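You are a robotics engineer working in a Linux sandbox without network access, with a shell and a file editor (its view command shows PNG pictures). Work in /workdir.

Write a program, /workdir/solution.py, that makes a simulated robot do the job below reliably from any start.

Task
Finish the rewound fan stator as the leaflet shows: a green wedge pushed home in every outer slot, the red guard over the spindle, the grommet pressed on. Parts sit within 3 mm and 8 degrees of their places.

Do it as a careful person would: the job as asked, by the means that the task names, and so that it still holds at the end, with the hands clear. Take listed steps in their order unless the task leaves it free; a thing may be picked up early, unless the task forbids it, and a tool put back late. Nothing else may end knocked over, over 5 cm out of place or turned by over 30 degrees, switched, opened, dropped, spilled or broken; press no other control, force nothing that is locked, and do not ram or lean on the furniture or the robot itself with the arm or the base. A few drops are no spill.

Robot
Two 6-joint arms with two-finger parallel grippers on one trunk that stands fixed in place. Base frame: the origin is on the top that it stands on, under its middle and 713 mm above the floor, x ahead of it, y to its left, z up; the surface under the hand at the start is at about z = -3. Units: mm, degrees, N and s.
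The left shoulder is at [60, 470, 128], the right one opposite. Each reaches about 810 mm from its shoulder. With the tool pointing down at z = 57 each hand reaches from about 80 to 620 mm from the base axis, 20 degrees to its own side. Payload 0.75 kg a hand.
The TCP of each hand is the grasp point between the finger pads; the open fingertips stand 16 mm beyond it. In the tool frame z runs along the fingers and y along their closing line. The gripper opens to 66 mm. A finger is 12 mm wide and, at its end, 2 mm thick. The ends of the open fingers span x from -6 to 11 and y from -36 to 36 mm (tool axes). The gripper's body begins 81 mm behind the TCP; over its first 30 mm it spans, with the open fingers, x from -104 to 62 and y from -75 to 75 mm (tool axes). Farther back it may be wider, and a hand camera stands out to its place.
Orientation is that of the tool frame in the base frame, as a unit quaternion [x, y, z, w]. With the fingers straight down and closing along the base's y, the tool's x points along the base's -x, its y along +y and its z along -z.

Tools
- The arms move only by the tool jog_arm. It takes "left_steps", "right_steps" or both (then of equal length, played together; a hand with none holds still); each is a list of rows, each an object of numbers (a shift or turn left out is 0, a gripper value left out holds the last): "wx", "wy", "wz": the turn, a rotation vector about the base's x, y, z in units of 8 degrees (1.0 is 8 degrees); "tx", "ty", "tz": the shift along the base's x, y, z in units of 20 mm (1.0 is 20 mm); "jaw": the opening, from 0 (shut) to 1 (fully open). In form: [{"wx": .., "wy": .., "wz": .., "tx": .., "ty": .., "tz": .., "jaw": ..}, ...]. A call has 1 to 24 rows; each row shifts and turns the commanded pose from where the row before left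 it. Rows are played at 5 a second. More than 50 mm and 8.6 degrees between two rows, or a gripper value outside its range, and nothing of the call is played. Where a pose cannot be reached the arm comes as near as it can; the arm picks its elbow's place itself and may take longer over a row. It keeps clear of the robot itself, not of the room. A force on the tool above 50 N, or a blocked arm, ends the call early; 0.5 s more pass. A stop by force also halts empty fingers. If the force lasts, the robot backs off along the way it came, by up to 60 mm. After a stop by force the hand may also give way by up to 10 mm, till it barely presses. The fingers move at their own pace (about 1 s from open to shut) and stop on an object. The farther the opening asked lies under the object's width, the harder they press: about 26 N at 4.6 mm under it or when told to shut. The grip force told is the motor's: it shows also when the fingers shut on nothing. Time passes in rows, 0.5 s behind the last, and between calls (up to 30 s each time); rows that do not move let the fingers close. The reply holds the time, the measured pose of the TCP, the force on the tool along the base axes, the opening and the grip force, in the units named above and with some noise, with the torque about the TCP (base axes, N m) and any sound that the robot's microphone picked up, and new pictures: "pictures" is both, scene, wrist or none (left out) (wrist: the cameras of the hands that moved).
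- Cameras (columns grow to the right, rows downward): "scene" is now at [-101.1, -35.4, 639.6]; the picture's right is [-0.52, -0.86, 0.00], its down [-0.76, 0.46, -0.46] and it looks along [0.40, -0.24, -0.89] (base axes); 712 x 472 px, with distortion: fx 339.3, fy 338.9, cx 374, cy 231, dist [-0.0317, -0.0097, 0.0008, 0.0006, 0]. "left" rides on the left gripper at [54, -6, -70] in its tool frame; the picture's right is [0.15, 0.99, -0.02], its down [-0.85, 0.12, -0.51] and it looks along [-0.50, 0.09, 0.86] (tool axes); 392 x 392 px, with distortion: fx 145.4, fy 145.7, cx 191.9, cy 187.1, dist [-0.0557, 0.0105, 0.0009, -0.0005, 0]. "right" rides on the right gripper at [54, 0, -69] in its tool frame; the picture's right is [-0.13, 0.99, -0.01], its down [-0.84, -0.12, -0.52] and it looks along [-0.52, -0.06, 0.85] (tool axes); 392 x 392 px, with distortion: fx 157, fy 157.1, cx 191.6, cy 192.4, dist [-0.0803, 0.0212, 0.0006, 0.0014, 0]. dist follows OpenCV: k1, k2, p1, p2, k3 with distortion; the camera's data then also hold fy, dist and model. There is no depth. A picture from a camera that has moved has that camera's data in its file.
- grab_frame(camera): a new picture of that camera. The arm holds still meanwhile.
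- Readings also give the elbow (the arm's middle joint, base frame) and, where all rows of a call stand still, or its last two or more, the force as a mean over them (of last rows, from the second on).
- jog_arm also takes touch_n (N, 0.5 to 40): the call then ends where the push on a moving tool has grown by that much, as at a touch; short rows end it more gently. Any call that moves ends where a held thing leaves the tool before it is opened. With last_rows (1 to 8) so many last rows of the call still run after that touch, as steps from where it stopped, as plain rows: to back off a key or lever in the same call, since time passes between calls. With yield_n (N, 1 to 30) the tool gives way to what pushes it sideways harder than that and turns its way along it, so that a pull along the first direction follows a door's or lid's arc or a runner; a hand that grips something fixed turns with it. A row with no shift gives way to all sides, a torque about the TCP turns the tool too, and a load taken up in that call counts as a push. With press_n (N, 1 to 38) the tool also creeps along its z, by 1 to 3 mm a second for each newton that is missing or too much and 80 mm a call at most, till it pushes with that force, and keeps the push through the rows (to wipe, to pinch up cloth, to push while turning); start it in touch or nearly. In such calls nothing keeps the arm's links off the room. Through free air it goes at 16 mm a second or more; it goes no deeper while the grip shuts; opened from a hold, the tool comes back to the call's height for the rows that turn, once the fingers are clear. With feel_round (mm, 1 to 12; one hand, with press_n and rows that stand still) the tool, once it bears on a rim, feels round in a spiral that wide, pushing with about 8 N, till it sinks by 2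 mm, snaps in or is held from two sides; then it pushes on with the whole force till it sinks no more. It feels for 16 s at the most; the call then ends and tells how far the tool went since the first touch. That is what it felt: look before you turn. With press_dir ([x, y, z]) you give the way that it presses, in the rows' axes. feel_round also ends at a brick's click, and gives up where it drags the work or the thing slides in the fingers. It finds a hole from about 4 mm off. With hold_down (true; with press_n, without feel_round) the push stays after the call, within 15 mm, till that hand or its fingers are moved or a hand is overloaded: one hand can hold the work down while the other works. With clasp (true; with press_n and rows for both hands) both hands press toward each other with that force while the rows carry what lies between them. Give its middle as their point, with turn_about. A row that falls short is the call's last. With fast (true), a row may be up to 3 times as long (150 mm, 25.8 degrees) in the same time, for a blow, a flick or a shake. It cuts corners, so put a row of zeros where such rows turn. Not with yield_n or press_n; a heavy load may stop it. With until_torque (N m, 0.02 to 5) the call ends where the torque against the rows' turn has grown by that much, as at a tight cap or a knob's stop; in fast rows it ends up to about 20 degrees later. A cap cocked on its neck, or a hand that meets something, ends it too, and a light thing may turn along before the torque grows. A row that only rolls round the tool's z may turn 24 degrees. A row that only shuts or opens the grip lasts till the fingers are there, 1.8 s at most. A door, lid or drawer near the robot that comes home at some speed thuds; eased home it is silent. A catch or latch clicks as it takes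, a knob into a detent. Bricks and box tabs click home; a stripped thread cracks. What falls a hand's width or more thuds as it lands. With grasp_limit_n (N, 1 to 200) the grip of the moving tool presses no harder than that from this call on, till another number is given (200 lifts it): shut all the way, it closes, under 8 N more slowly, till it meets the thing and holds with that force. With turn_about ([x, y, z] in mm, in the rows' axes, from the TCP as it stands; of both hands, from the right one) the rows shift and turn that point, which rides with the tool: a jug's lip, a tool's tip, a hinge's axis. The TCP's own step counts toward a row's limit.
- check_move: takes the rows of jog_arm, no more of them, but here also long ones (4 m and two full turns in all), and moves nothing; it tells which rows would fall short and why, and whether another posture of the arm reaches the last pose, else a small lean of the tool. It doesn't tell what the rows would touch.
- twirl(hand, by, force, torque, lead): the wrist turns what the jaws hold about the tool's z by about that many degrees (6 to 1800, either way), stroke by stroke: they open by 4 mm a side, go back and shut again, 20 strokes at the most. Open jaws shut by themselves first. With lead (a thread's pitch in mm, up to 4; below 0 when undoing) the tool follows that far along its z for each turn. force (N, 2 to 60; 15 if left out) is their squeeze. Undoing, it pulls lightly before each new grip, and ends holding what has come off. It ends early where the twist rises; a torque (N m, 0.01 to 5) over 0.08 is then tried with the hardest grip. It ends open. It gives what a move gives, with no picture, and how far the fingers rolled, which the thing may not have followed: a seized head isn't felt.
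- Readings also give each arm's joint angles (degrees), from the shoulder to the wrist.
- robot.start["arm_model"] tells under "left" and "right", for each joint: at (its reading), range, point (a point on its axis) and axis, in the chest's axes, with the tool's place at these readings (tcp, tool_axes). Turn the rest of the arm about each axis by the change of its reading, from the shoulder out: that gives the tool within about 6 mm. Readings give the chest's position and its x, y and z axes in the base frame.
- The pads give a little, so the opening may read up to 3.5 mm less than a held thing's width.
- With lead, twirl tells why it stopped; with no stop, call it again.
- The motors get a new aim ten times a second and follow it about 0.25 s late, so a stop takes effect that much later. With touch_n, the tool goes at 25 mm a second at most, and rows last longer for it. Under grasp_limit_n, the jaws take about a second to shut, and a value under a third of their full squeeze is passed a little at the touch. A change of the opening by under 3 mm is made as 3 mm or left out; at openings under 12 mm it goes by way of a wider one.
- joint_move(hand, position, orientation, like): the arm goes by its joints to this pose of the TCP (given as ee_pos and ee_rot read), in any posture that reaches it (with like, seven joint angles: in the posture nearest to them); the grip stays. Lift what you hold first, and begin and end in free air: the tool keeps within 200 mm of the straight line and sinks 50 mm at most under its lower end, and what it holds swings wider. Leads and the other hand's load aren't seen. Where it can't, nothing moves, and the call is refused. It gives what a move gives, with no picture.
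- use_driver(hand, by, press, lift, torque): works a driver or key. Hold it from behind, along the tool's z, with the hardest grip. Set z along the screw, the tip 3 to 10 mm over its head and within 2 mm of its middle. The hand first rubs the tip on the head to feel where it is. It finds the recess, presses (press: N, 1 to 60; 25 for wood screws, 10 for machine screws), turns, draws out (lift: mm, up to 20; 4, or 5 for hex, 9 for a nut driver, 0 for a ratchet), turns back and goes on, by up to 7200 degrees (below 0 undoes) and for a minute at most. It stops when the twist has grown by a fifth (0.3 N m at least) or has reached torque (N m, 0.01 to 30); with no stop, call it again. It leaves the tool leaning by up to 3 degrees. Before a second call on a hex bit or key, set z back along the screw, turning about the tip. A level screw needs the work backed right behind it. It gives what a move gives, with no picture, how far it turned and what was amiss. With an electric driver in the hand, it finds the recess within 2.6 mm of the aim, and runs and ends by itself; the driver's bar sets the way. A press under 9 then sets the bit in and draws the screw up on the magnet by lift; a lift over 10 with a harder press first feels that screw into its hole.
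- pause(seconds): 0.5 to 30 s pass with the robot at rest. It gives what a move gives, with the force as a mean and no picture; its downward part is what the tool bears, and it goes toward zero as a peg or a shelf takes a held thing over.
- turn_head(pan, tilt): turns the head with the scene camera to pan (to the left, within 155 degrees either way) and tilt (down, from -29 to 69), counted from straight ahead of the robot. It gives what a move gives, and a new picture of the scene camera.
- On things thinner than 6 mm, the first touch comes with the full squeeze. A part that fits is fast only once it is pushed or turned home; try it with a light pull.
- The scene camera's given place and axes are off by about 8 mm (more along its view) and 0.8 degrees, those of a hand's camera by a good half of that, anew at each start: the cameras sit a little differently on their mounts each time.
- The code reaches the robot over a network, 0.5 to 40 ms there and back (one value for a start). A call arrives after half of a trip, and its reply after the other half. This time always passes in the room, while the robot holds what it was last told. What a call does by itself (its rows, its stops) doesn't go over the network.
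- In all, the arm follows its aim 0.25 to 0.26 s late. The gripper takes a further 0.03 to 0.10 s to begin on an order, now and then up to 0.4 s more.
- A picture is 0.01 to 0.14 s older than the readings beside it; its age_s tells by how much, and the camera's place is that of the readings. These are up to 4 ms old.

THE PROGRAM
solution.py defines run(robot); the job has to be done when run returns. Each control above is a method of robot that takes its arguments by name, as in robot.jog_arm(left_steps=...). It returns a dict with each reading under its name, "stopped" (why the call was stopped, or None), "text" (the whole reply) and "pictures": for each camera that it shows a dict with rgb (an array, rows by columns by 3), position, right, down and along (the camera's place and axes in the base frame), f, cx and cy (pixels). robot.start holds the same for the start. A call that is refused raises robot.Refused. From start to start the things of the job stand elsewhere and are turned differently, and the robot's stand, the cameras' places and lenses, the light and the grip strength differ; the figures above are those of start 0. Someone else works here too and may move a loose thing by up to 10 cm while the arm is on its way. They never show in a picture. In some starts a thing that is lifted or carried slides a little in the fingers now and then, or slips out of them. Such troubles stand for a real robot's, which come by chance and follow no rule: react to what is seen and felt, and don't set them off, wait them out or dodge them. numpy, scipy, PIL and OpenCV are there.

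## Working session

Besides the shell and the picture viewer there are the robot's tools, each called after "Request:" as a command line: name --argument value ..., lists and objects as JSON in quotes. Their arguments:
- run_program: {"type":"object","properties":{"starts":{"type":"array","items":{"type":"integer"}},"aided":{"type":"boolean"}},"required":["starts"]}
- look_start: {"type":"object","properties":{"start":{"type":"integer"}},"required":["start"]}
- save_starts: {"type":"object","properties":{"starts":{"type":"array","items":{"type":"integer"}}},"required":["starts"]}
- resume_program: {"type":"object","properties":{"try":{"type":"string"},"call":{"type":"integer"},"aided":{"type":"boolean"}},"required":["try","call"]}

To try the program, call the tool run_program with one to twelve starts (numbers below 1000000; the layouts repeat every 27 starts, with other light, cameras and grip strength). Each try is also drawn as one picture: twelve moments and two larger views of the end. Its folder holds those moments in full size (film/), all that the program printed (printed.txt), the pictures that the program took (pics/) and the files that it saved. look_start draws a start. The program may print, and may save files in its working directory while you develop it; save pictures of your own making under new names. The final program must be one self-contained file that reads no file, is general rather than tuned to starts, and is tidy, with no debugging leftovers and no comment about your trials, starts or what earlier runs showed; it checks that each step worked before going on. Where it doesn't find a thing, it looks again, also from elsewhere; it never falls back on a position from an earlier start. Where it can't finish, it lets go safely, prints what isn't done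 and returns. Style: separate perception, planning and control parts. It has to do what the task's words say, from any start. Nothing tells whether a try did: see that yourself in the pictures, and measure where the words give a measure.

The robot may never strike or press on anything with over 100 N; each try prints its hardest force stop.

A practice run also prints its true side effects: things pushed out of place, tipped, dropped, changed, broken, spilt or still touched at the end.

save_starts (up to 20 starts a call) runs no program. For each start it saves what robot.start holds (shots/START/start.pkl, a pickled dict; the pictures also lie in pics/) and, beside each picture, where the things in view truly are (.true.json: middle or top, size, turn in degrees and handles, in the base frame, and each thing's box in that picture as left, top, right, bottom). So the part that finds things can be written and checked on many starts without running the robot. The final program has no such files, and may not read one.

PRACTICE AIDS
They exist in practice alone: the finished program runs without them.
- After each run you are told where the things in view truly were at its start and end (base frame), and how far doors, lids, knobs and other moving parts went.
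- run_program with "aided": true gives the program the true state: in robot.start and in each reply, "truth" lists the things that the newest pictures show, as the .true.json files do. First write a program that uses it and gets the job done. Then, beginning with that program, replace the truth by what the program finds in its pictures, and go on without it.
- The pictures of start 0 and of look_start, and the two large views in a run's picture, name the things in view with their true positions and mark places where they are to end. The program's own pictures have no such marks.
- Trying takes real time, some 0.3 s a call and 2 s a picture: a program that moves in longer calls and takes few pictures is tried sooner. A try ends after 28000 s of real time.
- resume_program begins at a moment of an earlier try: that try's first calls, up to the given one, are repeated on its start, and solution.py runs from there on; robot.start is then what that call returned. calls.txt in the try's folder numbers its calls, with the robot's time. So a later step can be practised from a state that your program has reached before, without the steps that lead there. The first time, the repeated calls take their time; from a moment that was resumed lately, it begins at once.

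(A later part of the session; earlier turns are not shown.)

```bash
cd /workdir && cat src/f_job.py
```

```text
# ======================================================================================
# The job
# ======================================================================================

class Job:
    """The leaflet's steps in their order, each checked before the next one begins."""
    # Places of the fingertips over the board, with the tool's yaw and lean in degrees.
    VIEWS = [(0, 10, 200, 90, 0), (30, 0, 160, 180, 0), (140, 20, 155, 110, 0), (150, 15, 90, 90, 0),
             (185, 25, 95, 125, 10), (150, -10, 100, 65, -10), (-120, 10, 160, 210, 0),
             (-150, 15, 90, 90, 0), (-175, 25, 100, 135, -10), (-150, 30, 100, 65, 10),
             (0, 50, 160, 90, 0)]
    STATOR_VIEWS = [(-20, 30, 140, 90, 0), (-50, 10, 140, 150, 0), (0, -40, 140, 90, 0), (50, 0, 140, 120, 0)]
    PARKED = np.array([0, 0, 75, 0, 105, 0]) * DEG
    HOVER, MOST_SETBACKS = 9.0, 12
    IN_SLOT = np.array([0.3, 0.5, 5, 1 * DEG, 0.5 * DEG, 2 * DEG])
    ON_SPINDLE = np.array([0.5, 0.5, 4, 1 * DEG, 1 * DEG, 0])

    def __init__(self, robot):
        self.robot = robot
        self.arm = Arm(robot, "right")
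        self.troubles = (Trouble, robot.Refused)
        self.done, self.setbacks = set(), 0
        self.tracker = self.bench = self.planner = self.hand = None
        self.scale = self.wedge_finder = self.finders = None

    def prepare(self):
        """Clear the left arm away, find the board, and learn the right arm's errors."""
        left = Arm(self.robot, "left")
        left.follow(np.linspace(left.joints, self.PARKED, 10))
        first = Picture(self.robot.start["pictures"]["right"], self.arm.chain, self.robot.start)
        self.tracker = Tracker(self.arm.chain, first, self.locate_board())
        self.bench = Bench(self.tracker)
        self.planner = Planner(self.tracker, self.bench)
        self.hand = Hand(self.arm, self.tracker, self.planner)
        self.arm.pin_command()
        self.robot.tag = 'survey'  #D
        pictures = []
        for view in self.VIEWS:
            pictures.append(self.view_from(*view))
            self.tracker.catch(pictures[-1])
        self.robot.tag = ''  #D
        matched = self.tracker.revise(pictures)
        if len(matched) < len(pictures) - 3 or not self.tracker.absorb_fingers(pictures):
            raise Trouble("the hand camera's pictures don't match the work")
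        for picture in matched:
            self.tracker.absorb(picture, (2, 2))
        self.scale = self.tracker.scale
        self.wedge_finder = WedgeFinder(self.scale, matched)
        self.finders = {shape: RoundFinder(shape, self.scale) for shape in Kit.ROUND_PARTS}
        self.take_stock(matched)

    def locate_board(self):
        picture = self.robot.grab_frame(camera="scene")["pictures"]["scene"]
        for pan, tilt in ((-30, 55), (0, 55), (-55, 55), (-30, 65)):
            score, x, y, yaw = search_board(Picture(picture), (280, -100, 5), 300,
                                            np.arange(-135, -44, 2.5) * DEG, 1.06)
            if score > 0.45:
                return x, y, 5, yaw
            picture = self.robot.turn_head(pan=pan, tilt=tilt)["pictures"]["scene"]
        raise Trouble("the board is not to be seen")

    def view_from(self, x, y, z, yaw, lean):
        jaws = {"opening": Fingers.FULL_OPENING} if self.hand.held is None else {}
        self.hand.travel(tool_at((x, y, z), yaw * DEG, lean * DEG), pictures="wrist", **jaws)
        return self.hand.picture()

    def look(self):
        """A picture from where the hand is, matched to the work."""
        picture = self.hand.picture()
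        self.tracker.loosen(0.15, 0.05 * DEG, 0.5 * DEG)
        if not self.tracker.absorb(picture, fewest=0):
            say('LOST', picture.quality)  #D
            raise Trouble("the work is not where it was")
        self.tracker.follow_stator(picture)
        say('  look', picture.quality, self.tracker.state[20:23], self.tracker.state[25:27], self.tracker.state[[23, 27]] / DEG)  #D
        return picture

    def survey(self, views):
        """Pictures from several places, allowing for the work having been moved."""
        pictures = []
        for view in views:
            picture = self.view_from(*view)
            if not self.tracker.absorb(picture):
                self.tracker.loosen(20, 4 * DEG, 4 * DEG)
                if not self.tracker.catch(picture):
                    continue
            self.tracker.follow_stator(picture)
            pictures.append(picture)
        if len(pictures) < 3:
            raise Trouble("the work is not to be seen")
        return pictures

    def take_stock(self, pictures):
        self.bench.loose_wedges = []
        for number in set(Kit.SLOTS) - self.done:
            self.bench.slotted.pop(number, None)
            proud = self.wedge_proud(number, pictures)
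            if proud is not None:
                self.bench.slotted[number] = Kit.WEDGE_HOME + max(proud, 0) / self.scale
        self.bench.loose_wedges = self.wedge_finder.find_all(pictures, self.bench.wedges)
        found = {shape: finder.find(pictures) for shape, finder in self.finders.items() if shape not in self.bench.fitted}
        self.bench.round_parts = {shape: part for shape, part in found.items() if part is not None}

    def close_on(self, goal, within, squeeze):
        self.hand.reach(goal, within)
        self.hand.set_jaws(0, grasp_limit_n=squeeze)
        say(' shut', self.arm.opening, self.arm.reading['right_grip_force'], self.hand.miss(goal, Fingers.TIP)[:3])  #D

    def pick_wedge(self):
        """Take a wedge by its head."""
        wedge, grasp = self.planner.next_wedge()
        self.hand.travel(raised(grasp.tool, 22), opening=grasp.opening, pictures="wrist")
        self.bench.loose_wedges = [other for other in self.bench.loose_wedges if other is not wedge]
        if is_upright(wedge):
            seen, likeness = self.wedge_finder.measure([self.look()], wedge, np.array([1, 1, 0.1, 0, 0, 4 * DEG]), self.bench.wedges)
            say(' hover', round(likeness, 2), wedge[:3, 3], difference(seen, wedge) * [1, 1, 1, 57, 57, 57])  #D
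            if likeness < 0.6:
                raise Trouble("a wedge is no longer where it stood")
            self.hand.reach(seen @ inverse(wedge) @ grasp.tool, 0.8)
        else:
            seen = self.lay_on_ledge(wedge, grasp)
            grasp = self.planner.grasp_overhanging_wedge(seen)
            self.hand.travel(raised(grasp.tool, 22), opening=grasp.opening)
            self.hand.reach(grasp.tool, 0.8)
        self.lift_wedge(seen, grasp.opening)
        if self.arm.opening < 3.2:
            self.hand.held = self.hand.held @ flat_pose(0, 0, 0, np.pi / 2)
        self.check_held_wedge(0)

    def lift_wedge(self, wedge, opening):
        """Shut the fingers on a wedge and lift it. Its pose in the hand gets its x across the pads."""
        self.hand.set_jaws(0, grasp_limit_n=200)
        say(' shut', self.arm.opening, self.arm.reading['right_grip_force'])  #D
        if not 0.4 < self.arm.opening < 7:
            self.hand.let_go(opening, 30)
            raise Trouble("the fingers didn't close on the wedge")
        local, length = inverse(self.hand.pose) @ wedge, self.wedge_finder.skin.length
        along = unit(local[:3, 2] * (1, 0, 1))
        across = Y_AXIS * np.copysign(1, local[1, 0])
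        self.hand.take(pose(local[:3, 3] * (1, 0, 1), np.c_[across, np.cross(along, across), along]),
                       np.linspace((0, 0, 0), Z_AXIS * length, 6))
        self.hand.lift(16, 2.5)
        self.hand.lift(30, 8.0, pictures="wrist")

    def see_fallen_wedge(self, wedge):
        """Measure a wedge that lies under the fingers, from here and from closer by."""
        pictures = [self.look()]
        for _ in range(2):
            self.hand.lift(-7, pictures="wrist")
            pictures.append(self.look())
        seen, likeness = self.wedge_finder.measure_fallen(pictures, wedge, self.bench.wedges)
        if likeness < 0.6:
            raise Trouble("a wedge is no longer where it lay")
        return seen

    def lay_on_ledge(self, wedge, grasp):
        """Lay a fallen wedge on the board's edge, where its head can be taken. Returns its pose."""
        hand, seen = self.hand, self.see_fallen_wedge(wedge)
        grasp = self.planner.grasp_fallen_wedge(seen)
        hand.travel(raised(grasp.tool, 10), opening=grasp.opening)
        hand.reach(grasp.tool, 1.0)
        hand.push(raised(grasp.tool, -7), Fingers.TIP, 0.5, 1)
        self.arm.relax()
        self.lift_wedge(seen, grasp.opening)
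        ledge = self.planner.ledge()
        hand.set_down(ledge, pictures="wrist")
        seen = self.see_fallen_wedge(ledge)
        if np.linalg.norm(difference(seen, ledge)[:3]) > 5:
            raise Trouble("a wedge doesn't lie on the board's edge as it should")
        return seen

    def check_held_wedge(self, negligible):
        picture, held = self.look(), self.hand.held
        if self.arm.opening < 0.4:
            raise Trouble("the wedge has left the fingers")
        pinched, play = np.abs(held[1, :3]), 0.7 if is_upright(held) else 2.0
        spread = np.r_[0.3 * pinched + play * (1 - pinched), np.array([1.5, 1.5, 0]) * DEG]
        seen, likeness = self.wedge_finder.measure([picture], picture.tool @ held, spread, self.bench.wedges,
                                                   pivot=Z_AXIS * (self.wedge_finder.skin.length - 3))
        seen = inverse(picture.tool) @ seen
        say(' held', round(likeness, 2), held[:3, 3], difference(seen, held) * [1, 1, 1, 57, 57, 57], self.arm.opening)  #D
        if likeness > 0.7 and np.linalg.norm(difference(seen, held)[:3]) > negligible:
            self.hand.held = seen

    def insert_wedge(self, number):
        """Feed the held wedge into a slot and push it down. True if it snapped home."""
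        hand, slot = self.hand, self.bench.slot(number, Kit.CORE_TOP)
        flip = inverse(slot) @ self.planner.present(slot, hand.held, (0, np.pi), 7)
        self.arm.pin_command()
        hand.travel(raised(slot @ flip @ inverse(hand.held), self.HOVER + 10))
        for aside in (0, 0, 1.2, -1.2, 2.4, -2.4):
            hand.slide(hand.over(slot @ flip @ inverse(hand.held), hand.held[:3, 3], self.HOVER), 3.0, pictures="wrist")
            self.check_held_wedge(1.8)
            slot, nose = self.bench.slot(number, Kit.CORE_TOP), hand.held[:3, 3]
            mouth = slot @ pose(X_AXIS * aside) @ flip @ inverse(hand.held)
            if hand.enter(mouth, nose, 6, 3):
                break
            say(' RIM', aside, hand.miss(mouth, nose)[:3])  #D
            hand.lift(16, 3.0)
        else:
            raise Trouble("a wedge doesn't enter its slot")
        beyond, most_force = (5, 33) if is_upright(hand.held) else (-6, 8)
        home = raised(mouth, (Kit.WEDGE_HOME - Kit.CORE_TOP) * self.scale)
        short, snapped = hand.push(raised(home, -beyond), nose, 3, most_force, 2.0)
        say(' pushed', round(short - beyond, 1), snapped)  #D
        self.bench.slotted[number] = Kit.WEDGE_HOME + max(short - beyond, 0) / self.scale
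        hand.let_go(self.arm.opening + 6, 24, pictures="wrist")
        return snapped

    def wedge_proud(self, number, pictures):
        """How far the wedge in a slot stands above its home, or None where none is seen."""
        others = self.bench.loose_wedges + [self.bench.slot(*each) for each in self.bench.slotted.items() if each[0] != number]
        seen, likeness = max((self.wedge_finder.measure(pictures, self.bench.slot(number, Kit.WEDGE_HOME + proud),
                                                        self.IN_SLOT, others) for proud in (0, 9, 18)),
                             key=lambda result: result[1])
        proud = seen[2, 3] - Kit.WEDGE_HOME * self.scale
        say(' seated', number, round(likeness, 2), round(proud, 1))  #D
        return proud if likeness > 0.6 else None

    def press_wedge(self, number):
        """Push a wedge home by its head with shut fingertips. True if it snapped."""
        head = self.bench.slot(number, self.bench.slotted[number] + Kit.WEDGE_LENGTH)
        tool = self.planner.touch(head, (np.pi / 2, -np.pi / 2), 0)
        depth = (self.bench.slotted[number] - Kit.WEDGE_HOME) * self.scale + 6
        return self.press_down(tool, 0, depth)

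    def press_down(self, tool, opening, depth):
        self.hand.travel(raised(tool, 18), opening=opening, pictures="wrist")
        self.look()
        self.hand.reach(raised(tool, 4), 0.6)
        short, snapped = self.hand.push(raised(tool, -depth), Fingers.TIP, 2, 36)
        say(' pressed', round(short - 6, 1), snapped)  #D
        self.arm.relax()
        self.hand.lift(24, pictures="wrist", opening=20, jaws_from=6)
        return snapped

    def do_slot(self, number):
        if number in self.bench.slotted:
            snapped, pressed = self.press_wedge(number), True
        else:
            if self.hand.held is None:
                self.pick_wedge()
            snapped, pressed = self.insert_wedge(number), False
        proud = self.wedge_proud(number, [self.look()])
        if proud is None and not snapped:
            proud = self.wedge_proud(number, self.survey(self.STATOR_VIEWS))
            if proud is None:
                del self.bench.slotted[number]
                raise Trouble("a wedge has missed its slot")
        self.bench.slotted[number] = Kit.WEDGE_HOME + max(proud or 0, 0) / self.scale
        if (proud or 0) < (5 if snapped else 3 if pressed else -np.inf):
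            self.done.add(number)
        elif pressed:
            raise Trouble("a wedge doesn't go home")

    def pick_round_part(self, shape):
        if shape not in self.bench.round_parts:
            raise Trouble(f"the {shape.name} is not to be seen")
        part = self.bench.round_parts[shape]
        grasp = self.planner.grasp_round_part(shape, part)
        self.hand.travel(raised(grasp.tool, 30), opening=grasp.opening, pictures="wrist")
        seen, likeness = self.finders[shape].measure([self.look()], part, np.array([2, 2, 0.1, 0, 0, 0]))
        say(' hover', round(likeness, 2), difference(seen, part)[:3])  #D
        if likeness < 0.6:
            raise Trouble(f"the {shape.name} is no longer where it lay")
        del self.bench.round_parts[shape]
        self.close_on(seen @ inverse(part) @ grasp.tool, 1.0, shape.squeeze)
        if not -9 < self.arm.opening - 2 * shape.waist * self.scale < 4:
            self.hand.let_go(Fingers.FULL_OPENING, 30)
            raise Trouble(f"the fingers didn't close on the {shape.name}'s waist")
        held = inverse(self.hand.pose) @ pose(seen[:3, 3])
        held[1, 3] = 0
        self.hand.take(held, np.vstack([ring(16) * shape.radius * self.scale * share for share in (0.4, 1)]))
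        self.hand.lift(45, 6.0, pictures="wrist")
        self.check_held_round_part(shape)

    def check_held_round_part(self, shape):
        picture, held = self.look(), self.hand.held
        if self.arm.opening < shape.waist:
            raise Trouble(f"the {shape.name} has left the fingers")
        seen, likeness = self.finders[shape].measure([picture], picture.tool @ held, np.array([0.7, 0.7, 0.5, 1 * DEG, 1 * DEG, 0]))
        say(' held', round(likeness, 2), held[:3, 3], difference(inverse(picture.tool) @ seen, held) * [1, 1, 1, 57, 57, 57], self.arm.opening)  #D
        if likeness > 0.5:
            self.hand.held = inverse(picture.tool) @ seen

    def fit_round_part(self, shape):
        """Bring the held part over the spindle and push it down. True if it snapped home."""
        hand = self.hand
        top = self.planner.present(self.bench.spindle(Kit.SPINDLE_TOP), hand.held, np.arange(24) * 15 * DEG, self.arm.opening)
        self.arm.pin_command()
        hand.travel(raised(top @ inverse(hand.held), self.HOVER + 10))
        self.tracker.covered |= {Outline.HOLE, Outline.BORE}
        for aside in np.vstack([np.zeros((2, 3)), 1.3 * ring(4)]):
            hand.slide(hand.over(top @ inverse(hand.held), hand.held[:3, 3], self.HOVER), 3.0, pictures="wrist")
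            self.check_held_round_part(shape)
            top[:3, 3], foot = self.bench.spindle(Kit.SPINDLE_TOP)[:3, 3] + aside, hand.held[:3, 3]
            mouth = top @ inverse(hand.held)
            if hand.enter(mouth, foot, 6, 6):
                break
            say(' RIM', aside, hand.miss(mouth, foot)[:3])  #D
            hand.lift(16, 3.0)
        else:
            raise Trouble(f"the {shape.name} doesn't go over the spindle")
        hand.set_jaws(0, grasp_limit_n=200)
        short, snapped = hand.push(raised(mouth, (shape.home - Kit.SPINDLE_TOP) * self.scale - 3), foot, 1, shape.push, 2.6)
        say(' pushed', round(short - 3, 1), snapped, self.arm.opening)  #D
        self.bench.fitted[shape] = shape.home + (short - 3) / self.scale
        hand.let_go(2 * shape.waist * self.scale + 10, mouth[2, 3] + 25 - hand.pose[2, 3], pictures="wrist")
        return snapped

    def round_part_proud(self, shape, pictures):
        """How far a part on the spindle sits above its home, or None where it isn't seen."""
        seen, likeness = max((self.finders[shape].measure(pictures, self.bench.spindle(height), self.ON_SPINDLE)
                              for height in np.arange(shape.home, Kit.SPINDLE_TOP, 9)), key=lambda result: result[1])
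        proud = seen[2, 3] - shape.home * self.scale
        say(' seated', shape.name, round(likeness, 2), round(proud, 1))  #D
        return proud if likeness > 0.5 else None

    def do_round_part(self, shape):
        if shape in self.bench.fitted:
            height, opening = self.bench.fitted[shape], (shape.bore + shape.waist) * self.scale - 2
            tool = self.planner.touch(self.bench.spindle(height + shape.height), np.arange(24) * 15 * DEG, opening)
            snapped, pressed = self.press_down(tool, opening, (height - shape.home) * self.scale + 3), True
        else:
            if self.hand.held is None:
                self.pick_round_part(shape)
            snapped, pressed = self.fit_round_part(shape), False
        proud = self.round_part_proud(shape, self.survey(self.STATOR_VIEWS))
        if proud is None:
            del self.bench.fitted[shape]
            raise Trouble(f"the {shape.name} is not on the spindle")
        self.bench.fitted[shape] = shape.home + max(proud, 0) / self.scale
        if (snapped or pressed or shape is Kit.GUARD) and proud < 2:
            self.done.add(shape)
        elif pressed:
            raise Trouble(f"the {shape.name} doesn't go home")

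    def recover(self):
        """Get clear, and look at everything anew."""
        if self.hand.held is not None and self.arm.opening < 0.4:
            self.hand.held = None
        self.hand.lift(25)
        self.arm.pin_command()
        self.robot.tag = 'again'  #D
        self.take_stock(self.survey(self.VIEWS))
        self.robot.tag = ''  #D

    def see_through(self, subject):
        """Work on a slot or a round part until it is done, looking anew after each setback."""
        step, doubtful = self.do_round_part if subject in Kit.ROUND_PARTS else self.do_slot, False
        while subject not in self.done:
            try:
                if doubtful:
                    self.recover()
                doubtful = False
                say('STEP', getattr(subject, 'name', subject), self.arm.reading['time_s'])  #D
                step(subject)
            except self.troubles as trouble:
                say('TROUBLE', trouble)  #D
                self.setbacks, doubtful = self.setbacks + 1, True
                if self.setbacks > self.MOST_SETBACKS:
                    raise
                print(f"Setback: {trouble}. Looking again.")

    def withdraw(self):
        """Set down what the hand still holds, and take the hand clear of the work."""
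        if self.hand is None:
            return
        if self.hand.held is not None:
            with contextlib.suppress(*self.troubles):
                self.hand.set_down(self.hand.taken_from)
        with contextlib.suppress(*self.troubles):
            self.view_from(*self.VIEWS[0])

    def work(self):
        subjects = [*Kit.SLOTS, *Kit.ROUND_PARTS]
        try:
            self.prepare()
            for subject in subjects:
                self.see_through(subject)
        except self.troubles as trouble:
            print(f"Giving up: {trouble}.")
        self.withdraw()
        undone = [f"the {subject.name}" if subject in Kit.ROUND_PARTS else f"wedge {subject + 1}"
                  for subject in subjects if subject not in self.done]
        print(f"Not done: {', '.join(undone)}." if undone else "All wedges, the guard and the grommet are home.")


def run(robot):
    Job(robot).work()
```

```bash
cd /workdir && cat src/d_plan.py src/e_control.py
```

```text
# ======================================================================================
# Planning
# ======================================================================================

UPSIDE_DOWN = np.diag([-1.0, 1.0, -1.0])
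Grasp = collections.namedtuple("Grasp", "cost tool opening")


def tool_at(tip, yaw, pitch=0.0, roll=0.0):
    """Pose of a tool with its fingertips at a place, leaning from straight down."""
    axes = turn(Z_AXIS * yaw) @ UPSIDE_DOWN @ turn(X_AXIS * roll) @ turn(Y_AXIS * pitch)
    return pose(tip, axes) @ pose(-Fingers.TIP)


def heading(direction):
    return np.arctan2(direction[1], direction[0])


def gap_to_post(points, centre, radius, top):
    beyond = np.c_[np.hypot(*(points[:, :2] - centre[:2]).T) - radius, points[:, 2] - top]
    return np.linalg.norm(np.maximum(beyond, 0), axis=1) + np.minimum(beyond.max(1), 0)


def gap_to_block(points, centre, half, top):
    beyond = np.c_[np.abs(points[:, :2] - centre) - half, points[:, 2] - top]
    return np.linalg.norm(np.maximum(beyond, 0), axis=1) + np.minimum(beyond.max(1), 0)


@functools.lru_cache(maxsize=64)
def hand_outline(opening):
    """Points on the outside of fingers, gripper and wrist, in the tool's frame."""
    def frame(xs, ys, z, spacing):
        x, y = (np.linspace(*span, 2 + int((span[1] - span[0]) / spacing)) for span in (xs, ys))
        return [(a, b, z) for a in x for b in y if a in xs or b in ys]

    finger = []
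    for rise in np.r_[0:30:3, 30:97:6]:
        outer = 1.7 + 0.46 * rise if rise < 50 else 42
        finger += frame((-1.5 - 0.36 * min(rise, 60), 8.5 + (0.19 if rise < 50 else 0.3) * rise),
                        (0, outer), Fingers.TIP[2] - rise, 4 + rise / 6)
    body = frame((-104, 62), (-75, 75), -81, 25) + frame((-104, 62), (-75, 75), -111, 40)
    body += frame((-60, 30), (-40, 40), -81, 25) + frame((-50, 50), (-50, 50), -200, 50)
    return np.vstack([Fingers.placed(finger, 1, opening), Fingers.placed(finger, -1, opening), body])


class Bench:
    """Where everything is, in the board's frame."""
    LEAFLET_FOOT, LEAFLET_NORMAL = np.array([0, 90.0, -8.0]), unit(np.array([0, -0.81, 0.59]))
    MAST_RADIUS = 45.0

    def __init__(self, tracker):
        self.tracker = tracker
        self.loose_wedges, self.round_parts = [], {}
        self.slotted, self.fitted = {}, {}

    @property
    def wedges(self):
        return self.loose_wedges + [self.slot(*each) for each in self.slotted.items()]

    def slot(self, number, height):
        """Pose of a wedge in line with a slot, its nose at a height of the kit."""
        return (self.tracker.stator @ flat_pose(0, 0, 0, Kit.SLOT_ANGLES[number] - np.pi / 2)
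                @ pose(np.array([0, Kit.SLOT_RADIUS, height]) * self.tracker.scale))

    def spindle(self, height):
        return raised(self.tracker.stator, height * self.tracker.scale)

    def stands_free(self, wedge):
        return ground_height(*wedge[:2, 3] / self.tracker.scale) <= 0

    def gaps(self, points, except_for=None):
        """Distance of each point from the nearest thing."""
        scale, middle = self.tracker.scale, self.tracker.stator[:3, 3]
        gaps = [points[:, 2] + Kit.BOARD_THICK * scale,
                (points - self.LEAFLET_FOOT) @ self.LEAFLET_NORMAL,
                gap_to_post(points, inverse(self.tracker.board)[:3, 3], self.MAST_RADIUS, 1e3),
                gap_to_post(points, middle, Kit.CORE_RADIUS * scale, Kit.COIL_TOP * scale),
                gap_to_post(points, middle, Kit.HUB_RADIUS * scale, (Kit.SPINDLE_TOP + 4 * len(self.fitted)) * scale),
                scale * gap_to_block(points / scale, (0, 0), Kit.BOARD_HALF, 0)]
        gaps += [scale * gap_to_block(points / scale, rack, Kit.RACK_HALF, Kit.RACK_TOP)
                 for rack in Kit.RACKS]
        gaps += [gap_to_rod(points, wedge, Kit.WEDGE_LENGTH * scale - 2) - 3
                 for wedge in self.wedges if wedge is not except_for]
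        gaps += [gap_to_post(points, part[:3, 3], shape.radius * scale, part[2, 3] + shape.height * scale)
                 for shape, part in self.round_parts.items() if part is not except_for]
        return np.min(gaps, 0)


class Planner:
    """Chooses grasps, ways of holding a part over its seat, and routes."""
    RISE, STRIDE, ROUTE_ROOM, GRASP_ROOM = 12.0, 30.0, 10.0, 3.5
    WEDGE_GRIP, OVERHANG, LEDGE_LEAN = 5.0, 11.5, 40 * DEG

    def __init__(self, tracker, bench):
        self.tracker, self.bench, self.chain = tracker, bench, tracker.chain

    def room(self, tool, opening, load=(), except_for=None):
        """Least gap round the hand and its load, less what a slight lean could take of it."""
        points = np.vstack([hand_outline(round(opening)), *load])
        allowance = 0.04 * np.maximum(Fingers.TIP[2] - points[:, 2], 0)
        return (self.bench.gaps(apply(tool, points), except_for) - allowance).min()

    def best(self, options, except_for=None):
        """The reachable grasp that is cheapest once tight spots count too."""
        best = Grasp(np.inf, None, None)
        for grasp in sorted(options, key=lambda option: option.cost):
            if grasp.cost >= best.cost:
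                break
            room = min(self.room(raised(grasp.tool, height), grasp.opening, (), except_for)
                       for height in (0, 12))
            cost = grasp.cost + 2 * max(self.GRASP_ROOM - room, 0) ** 2
            joints = self.tracker.joints_for(grasp.tool) if cost < best.cost and room > -3 else None
            if joints is not None:
                spare = np.abs(joints[:, None] - self.chain.limits).min() / DEG
                cost += 0.2 * abs(joints[5]) + (max(12 - spare, 0) / 6) ** 2
                cost += (max(50 - joints[2] / DEG, 0) / 8) ** 2
                if cost < best.cost:
                    best = grasp._replace(cost=cost)
                    info = cost, room, joints / DEG  #D
        if best.tool is None:
            raise Trouble("no pose of the hand is both clear and within reach")
        say('  best', *info, best.opening, best.tool[:3, 2])  #D
        return best

    def grasp_standing_wedge(self, wedge):
        """By the faces of its head. One that stands free may be squared up by the fingers."""
        tip = apply(wedge, Z_AXIS * (Kit.WEDGE_LENGTH * self.tracker.scale - self.WEDGE_GRIP))
        free = self.bench.stands_free(wedge)
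        options = [Grasp((skew / 14) ** 2 + (pitch / 6) ** 2 + (roll / (4 if free else 1.5)) ** 2 + (12 - opening) / 3,
                         tool_at(tip, heading(wedge[:3, 0]) + (flip + skew) * DEG, pitch * DEG, roll * DEG), opening)
                   for flip, skew, pitch, roll, opening in itertools.product(
                       (0, 180), (0, 15, -15, 30, -30, 45, -45) if free else (0,),
                       (0, 6, -6, 12, -12, 20, -20), (0, 3, -3, 6, -6, 10, -10, 15, -15), (12, 9))]
        return self.best(options, wedge)

    def grasp_fallen_wedge(self, wedge):
        """From above; the fingers stand just over it, to feel their way down from there."""
        length = Kit.WEDGE_LENGTH * self.tracker.scale
        options = [Grasp((aside / 8) ** 2 + (pitch / 6) ** 2 + (roll / 3) ** 2 + (16 - opening) / 3,
                         tool_at(apply(wedge, Z_AXIS * (length / 2 + aside)) + 2.5 * Z_AXIS,
                                 heading(wedge[:3, 2]) + flip * DEG, pitch * DEG, roll * DEG), opening)
                   for flip, aside, pitch, roll, opening in itertools.product(
                       (0, 180), (0, 9, -9), (0, 8, -8, 16, -16), (0, 5, -5, 10, -10), (16, 11))]
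        return self.best(options, wedge)

    def grasp_overhanging_wedge(self, wedge):
        """By the head of a wedge that lies on the ledge, the hand leaning back from it."""
        tip = apply(wedge, Z_AXIS * (Kit.WEDGE_LENGTH * self.tracker.scale - 6)) - Z_AXIS
        return Grasp(0, tool_at(tip, heading(-wedge[:3, 2]), -self.LEDGE_LEAN), 14)

    def ledge(self):
        """A place on the board's near edge where a wedge can lie with its head overhanging."""
        scale, places = self.tracker.scale, []
        length = Kit.WEDGE_LENGTH * scale
        for x, along in itertools.product(range(-60, 181, 30), ring(24)[17:21]):
            middle = np.array([x, -Kit.BOARD_HALF[1], Kit.WEDGE_THICK / 2]) * scale - along * (length / 2 - self.OVERHANG)
            places.append(rod_pose(middle, along, length))
        grasps = [self.grasp_overhanging_wedge(place) for place in places]
        return self.best(grasps).tool @ inverse(grasps[0].tool) @ places[0]

    def next_wedge(self):
        """The wedge to take next, and how. Those that could topple go first, fallen ones last."""
        wedges = sorted(self.bench.loose_wedges, key=lambda each: (not self.bench.stands_free(each), -each[0, 3]))
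        for standing, plan in ((True, self.grasp_standing_wedge), (False, self.grasp_fallen_wedge)):
            choices = []
            for wedge in (each for each in wedges if is_upright(each) == standing):
                with contextlib.suppress(Trouble):
                    choices.append((wedge, plan(wedge)))
                    if choices[-1][1].cost < 2:
                        break
            if choices:
                return min(choices, key=lambda choice: choice[1].cost)
        raise Trouble("no wedge is seen where it can be taken")

    def grasp_round_part(self, shape, part):
        """By its waist; the hand leans only where the reach demands it."""
        tip = apply(part, Z_AXIS * shape.grip * self.tracker.scale)
        opening = 2 * shape.waist * self.tracker.scale + 12
        return self.best([Grasp((pitch / 10) ** 2, tool_at(tip, yaw * DEG, pitch * DEG), opening)
                          for yaw in range(0, 360, 15) for pitch in range(-40, 41, 5)], part)

    def present(self, seat, held, yaws, opening):
        """The seat, turned by whichever of the yaws suits the hand best for holding a part there."""
        seats = [raised(seat @ flat_pose(0, 0, 0, yaw), 10) for yaw in yaws]
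        return raised(self.best([Grasp(0, each @ inverse(held), opening) for each in seats]).tool @ held, -10)

    def touch(self, place, yaws, opening):
        """Pose of the tool with its fingertips on a place."""
        tips = inverse(tool_at((0, 0, 0), 0))
        return self.present(place, tips, yaws, opening) @ inverse(tips)

    def within_reach(self, tool):
        """Joints for a pose, leaning the tool outward about its fingertips as far as needed."""
        tip = apply(tool, Fingers.TIP)
        axis = unit(np.cross(tip - apply(inverse(self.tracker.board), self.chain.points[0]), Z_AXIS))
        for lean in np.arange(0, 50, 1.5) * DEG:
            joints = self.tracker.joints_for(pose(tip, turn(axis * lean) @ tool[:3, :3]) @ pose(-Fingers.TIP))
            if joints is not None:
                return joints
        raise Trouble("a place is out of the arm's reach")

    def line(self, start, goal, stride):
        """Joints that take the fingertips from one pose to another on a straight line."""
        start, goal = start @ pose(Fingers.TIP), goal @ pose(Fingers.TIP)
        way = difference(goal, start)
        count = 1 + int(max(np.linalg.norm(way[:3]) / stride, np.linalg.norm(way[3:]) / (5 * DEG)))
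        return [self.within_reach(pose(start[:3, 3] + part * way[:3], turn(part * way[3:]) @ start[:3, :3])
                                  @ pose(-Fingers.TIP)) for part in np.arange(1, count + 1) / count]

    def route(self, joints, goal, opening, load=()):
        """Joints that lead up as far as needed, across, and down to the goal."""
        start, best_room, best = self.tracker.tool(joints), -10.0, None
        for height in max(start[2, 3], goal[2, 3]) + self.RISE * np.arange(16):
            first, last = (raised(end, height - end[2, 3]) for end in (start, goal))
            ends = self.within_reach(first), self.within_reach(last)
            count = 1 + int(max(np.linalg.norm(last[:3, 3] - first[:3, 3]) / self.STRIDE,
                                np.abs(ends[1] - ends[0]).max() / (7 * DEG)))
            room = min(self.room(self.tracker.tool(each), opening, load)
                       for each in np.linspace(*ends, 3 * count + 1))
            if room > best_room + 1:
                best_room, best = room, (first, np.linspace(*ends, count + 1), last)
            if best_room >= min(self.ROUTE_ROOM, 2.0 * count - 4):
                break
        if best is None:
            raise Trouble("there is no clear way for the hand")
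        first, across, last = best
        say('  route', round(best_room, 1), round(first[2, 3]))  #D
        return self.line(start, first, self.RISE), list(across), self.line(last, goal, self.RISE)
# ======================================================================================
# Control
# ======================================================================================

class Stopped(Trouble):
    """The robot itself ended a move early."""


class Arm:
    """One arm, steered joint by joint so that sag and friction can be allowed for."""
    STIFFNESS = np.array([43.0, 265.0, 227.0, 78.0, 37.0, 10.4]) * 1e3
    MOST_ROWS, ROW, GRAIN = 24, np.repeat([20.0, 8 * DEG], 3), np.repeat([0.1, 0.01 * DEG], 3)

    def __init__(self, robot, side):
        self.robot, self.side, self.chain = robot, side, Chain(robot.start, side)
        self.learned, self.snaps = np.zeros((2, 6)), 0
        self._note(robot.start)
        self.command, self.sent = self.joints, self.chain.forward(self.joints)

    def _note(self, reading):
        self.reading, self.joints = reading, self.chain.joints_of(reading)
        self.opening = reading[self.side + "_opening"]
        heard = reading["text"].partition("heard:")[2]
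        self.snaps += "snap" in heard or "click" in heard

    def pin_command(self):
        """Restate the commanded pose, so that errors don't add up over many relative rows."""
        self.sent[:3, 3] = self.sent[:3, 3].round(1)
        with contextlib.suppress(self.robot.Refused):
            self._note(self.robot.joint_move(
                hand=self.side, position=self.sent[:3, 3].tolist(),
                orientation=Rotation.from_matrix(self.sent[:3, :3]).as_quat().tolist(),
                like=list(self.reading[self.side + "_joint angles"])))

    def lead(self, joints, ways):
        """How far the command must lead joints that go up (1), down (-1) or stay (0)."""
        load = self.chain.gravity(joints)[1]
        middle = np.array([0, -0.3 - 0.165 * load, -0.2, 0, 0, 0]) * DEG
        half = np.array([0.15, 0.42 + 0.095 * load, 0.38, 0.15, 0.25, 0.17]) * DEG
        low, high = middle - half + self.learned[0], middle + half + self.learned[1]
        return (high + low) / 2 + ways * np.maximum(high - low, 0) / 2

    def _rows_to(self, goal):
        """Rows in the robot's own resolution; what rounding leaves over goes into the next."""
        rows, way = [], difference(goal, self.sent) / self.ROW
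        for left in range(1 + int(max(np.linalg.norm(way[:3]) / 2.4, np.linalg.norm(way[3:]) / 1.05)), 0, -1):
            step = np.round(difference(goal, self.sent) / left / self.GRAIN) * self.GRAIN
            self.sent = pose(self.sent[:3, 3] + step[:3], turn(step[3:]) @ self.sent[:3, :3])
            rows.append(dict(zip(("tx", "ty", "tz", "wx", "wy", "wz"), (step / self.ROW).tolist())))
        return rows

    def send(self, commands, opening=None, jaws_from=0, rests=2, **options):
        """Play joint commands, one a row, and let the arm come to rest."""
        rows = [row for command in commands for row in self._rows_to(self.chain.forward(command))]
        rows += [{"tx": 0.0}] * rests
        if opening is not None:
            rows[jaws_from] = dict(rows[jaws_from], jaw=float(np.clip(opening / Fingers.FULL_OPENING, 0, 1)))
        while rows:
            batch, rows = rows[:self.MOST_ROWS], rows[self.MOST_ROWS:]
            self._note(self.robot.jog_arm(**{self.side + "_steps": batch}, **({} if rows else options)))
            if self.reading["stopped"]:
                self.command, self.sent = self.joints, self.chain.forward(self.joints)
                raise Stopped(self.reading["stopped"])
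        if len(commands):
            self.command = commands[-1]

    def follow(self, path, **options):
        """Move along joint readings, easing into the last, and learn from the miss there."""
        path = [self.joints, *path]
        path = [later for earlier, later in zip(path, path[1:]) if np.abs(later - earlier).max() > 1e-4]
        path = [self.joints] * 2 + path
        path[-1:] = [path[-1] + rest * (path[-2] - path[-1]) for rest in (0.4, 0.1, 0)]
        steps = np.diff(path[1:], axis=0)
        ways = np.sign(steps) * (np.abs(steps) > 0.02 * np.abs(steps).max(1, keepdims=True))
        self.send([joints + self.lead(joints, way) for joints, way in zip(path[2:], ways)], **options)
        swept = (path[-1] - path[-min(len(path), 6)]) * ways[-1] > 1 * DEG
        say('   follow', ways[-1] * swept, (path[-1] - self.joints) / DEG)  #D
        self.learn(path[-1], ways[-1] * swept, 0.15)

    def learn(self, goal, ways, rate):
        miss = rate * np.clip(goal - self.joints, -0.5 * DEG, 0.5 * DEG)
        self.learned = np.clip(self.learned + miss * [ways < 0, ways > 0], -0.5 * DEG, 0.5 * DEG)

    def shift(self, step, rows=2):
        """Move some joints a little, while the others go slack."""
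        goal = self.joints + step
        self.send(np.linspace(self.command, goal + self.lead(goal, np.sign(step)), rows + 1)[1:])

    def relax(self):
        """Take the tension out of the joints, where they stand."""
        self.shift(np.zeros(6), rows=4)


class Hand:
    """The working arm, moved by true poses in the board's frame."""
    JUMP = np.array([0.17, 0.0, 0.3, 0.42, 0.3, 0.4]) * DEG
    SHOULDER = np.eye(6)[1]
    SUBSETS = np.array(list(itertools.product((0, 1), (1,), *[(0, 1)] * 4)))

    def __init__(self, arm, tracker, planner):
        self.arm, self.tracker, self.planner = arm, tracker, planner
        self.held = self.held_outline = self.taken_from = None

    @property
    def pose(self):
        return self.tracker.tool(self.arm.joints)

    @property
    def load(self):
        """Points on the outside of the held part, in the tool's frame."""
        return np.zeros((0, 3)) if self.held is None else apply(self.held, self.held_outline)

    def picture(self):
        if self.arm.side not in self.arm.reading["pictures"]:
            self.arm.send([], rests=1, pictures="wrist")
        picture = Picture(self.arm.reading["pictures"][self.arm.side], self.arm.chain, self.arm.reading)
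        picture.load = self.load
        self.tracker.place(picture)
        return picture

    def take(self, held, outline):
        """Note a part's pose in the tool's frame, and points on its outside in its own."""
        self.held, self.held_outline, self.taken_from = held, outline, self.pose @ held

    def let_go(self, opening, height, **options):
        self.arm.relax()
        self.set_jaws(opening, grasp_limit_n=200)
        self.held = None
        self.lift(height, **options)

    def set_down(self, place, **options):
        """Set the held part down gently, and leave it."""
        goal = place @ inverse(self.held)
        self.travel(raised(goal, 24))
        self.reach(raised(goal, 13), 1.0)
        self.push(goal, Fingers.TIP, 0.5, 3)
        self.let_go(self.arm.opening + 10, 26, **options)

    def travel(self, goal, **options):
        opening = max(self.arm.opening, options.get("opening", 0))
        up, across, down = self.planner.route(self.arm.joints, goal, opening, self.load)
        self.arm.follow(up + across + down, jaws_from=len(up) - 1, **options)

    def slide(self, goal, stride, **options):
        self.arm.follow(self.planner.line(self.pose, goal, stride), **options)

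    def lift(self, height, stride=4.0, **options):
        self.slide(raised(self.pose, height), stride, **options)

    def set_jaws(self, opening, **options):
        self.arm.send([], opening=opening, rests=4, **options)

    def miss(self, goal, point):
        """Shift of a point of the tool, and turn, still needed to be at the goal (base axes)."""
        board = self.tracker.board
        return difference(board @ goal @ pose(point), board @ self.pose @ pose(point))

    def over(self, goal, point, height):
        """The pose from which lowering the shoulder alone brings the point down to the goal."""
        joints = self.planner.within_reach(goal)
        return self.tracker.tool(joints + self.SHOULDER * height / self.arm.chain.jacobian(joints, point)[2, 1])

    def aim(self, goal, point, within):
        """Set the joints so that lowering the shoulder alone lands the point at the goal.

        Sticky joints move in jumps, so the few are chosen whose jumps add up best.
        """
        weights = 1 / np.r_[0.2, 0.2, 0.02, [0.8 * DEG] * 3]
        for attempt in range(10):
            slopes = self.arm.chain.jacobian(self.arm.joints, point) * weights[:, None]
            wanted, choices = self.miss(goal, point) * weights, []
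            off = np.hypot(*((wanted - slopes[:, 1] * wanted[2] / slopes[2, 1]) / weights)[:2])
            say('   aim', round(off, 2))  #D
            if off < within * (1 + 0.08 * attempt):
                return
            for used in self.SUBSETS[1:]:
                step = np.linalg.lstsq(slopes * used, wanted, rcond=None)[0]
                step = np.sign(step) * np.maximum(np.abs(step), self.JUMP) * used
                scatter = ((0.3 * slopes * self.JUMP * used) ** 2).sum()
                choices.append((((wanted - slopes @ step) ** 2).sum() + scatter, step))
            step = min(choices, key=lambda choice: choice[0])[1] * (1 - self.SHOULDER)
            before = self.arm.joints
            self.arm.shift(step - 0.2 * self.JUMP * np.sign(step))
            self.arm.learn(before + step, np.sign(step), 0.2)
            say('   shift', step / DEG, (self.arm.joints - before) / DEG)  #D

    def lower(self, goal, point, tries=1):
        """Lower the point to the goal's height by the shoulder alone, which keeps the aim."""
        for attempt in range(tries):
            drop = self.miss(goal, point)[2]
            step = self.SHOULDER * drop / self.arm.chain.jacobian(self.arm.joints, point)[2, 1]
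            if drop > -0.6:
                return
            if attempt:
                self.arm.send(np.linspace(self.arm.command, self.arm.command + step, 4)[1:])
            else:
                self.arm.shift(step, rows=4 + int(-drop / 1.5))

    def reach(self, goal, within):
        """Bring the fingertips down to the goal from just above it."""
        for attempt in range(4):
            self.slide(self.over(goal, Fingers.TIP, 8), 3.0)
            self.aim(goal, Fingers.TIP, within)
            self.lower(raised(goal, 0.2), Fingers.TIP, tries=5)
            miss = self.miss(goal, Fingers.TIP)
            say('  reached', miss[:3])  #D
            if max(np.hypot(*miss[:2]), abs(miss[2])) < within + 1 + 0.3 * attempt:
                return
        raise Trouble("the hand doesn't come to rest where it should")

    def press(self, goal, point, force):
        """Head for a goal just below, leaning on the point with this much force (N) to spare."""
        joints = self.planner.within_reach(goal)
        slopes = self.arm.chain.jacobian(joints, point)
        ways = np.clip(np.linalg.solve(slopes, -np.eye(6)[2]) / (0.02 * DEG), -1, 1)
        far = np.abs(joints - self.arm.joints) > 0.6 * DEG
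        ways[far] = np.sign(joints - self.arm.joints)[far]
        command = joints + self.arm.lead(joints, ways) - force * slopes[2] / Arm.STIFFNESS
        self.arm.send(np.linspace(self.arm.command, command, 4)[1:])

    def push(self, goal, point, force, most_force, stride=1.6):
        """Push straight down to the goal, harder only while the point stalls, until a snap.

        Returns how far short of the goal it ended and whether something snapped home.
        """
        goal = pose(apply(goal, point), self.pose[:3, :3]) @ pose(-point)
        short, snaps = -self.miss(goal, point)[2], self.arm.snaps
        for _ in range(120):
            if short < 0.5 or force > most_force or np.hypot(*self.miss(goal, point)[:2]) > 7:
                break
            try:
                self.press(raised(goal, max(short - stride, -0.5)), point, force)
            except Stopped:
                most_force = 0
            before, short = short, -self.miss(goal, point)[2]
            say('   push', round(force, 1), self.miss(goal, point)[:3], self.arm.reading['right_mean force'], self.arm.opening)  #D
            if self.arm.snaps > snaps:
                return short, True
            if before - short < 0.6:
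                force += min(1.0 + 0.15 * force, 3.0)
            elif before - short > stride + 0.6:
                force *= 0.6
        return short, False

    def enter(self, mouth, point, depth, most_force):
        """Aim a point at an opening and feed it in lightly. False if it lands on the rim."""
        self.aim(mouth, point, 0.55)
        self.lower(raised(mouth, -0.7), point)
        say('  lowered', self.miss(mouth, point)[:3])  #D
        return self.push(raised(mouth, -depth), point, 0.5, most_force)[0] < 2
```

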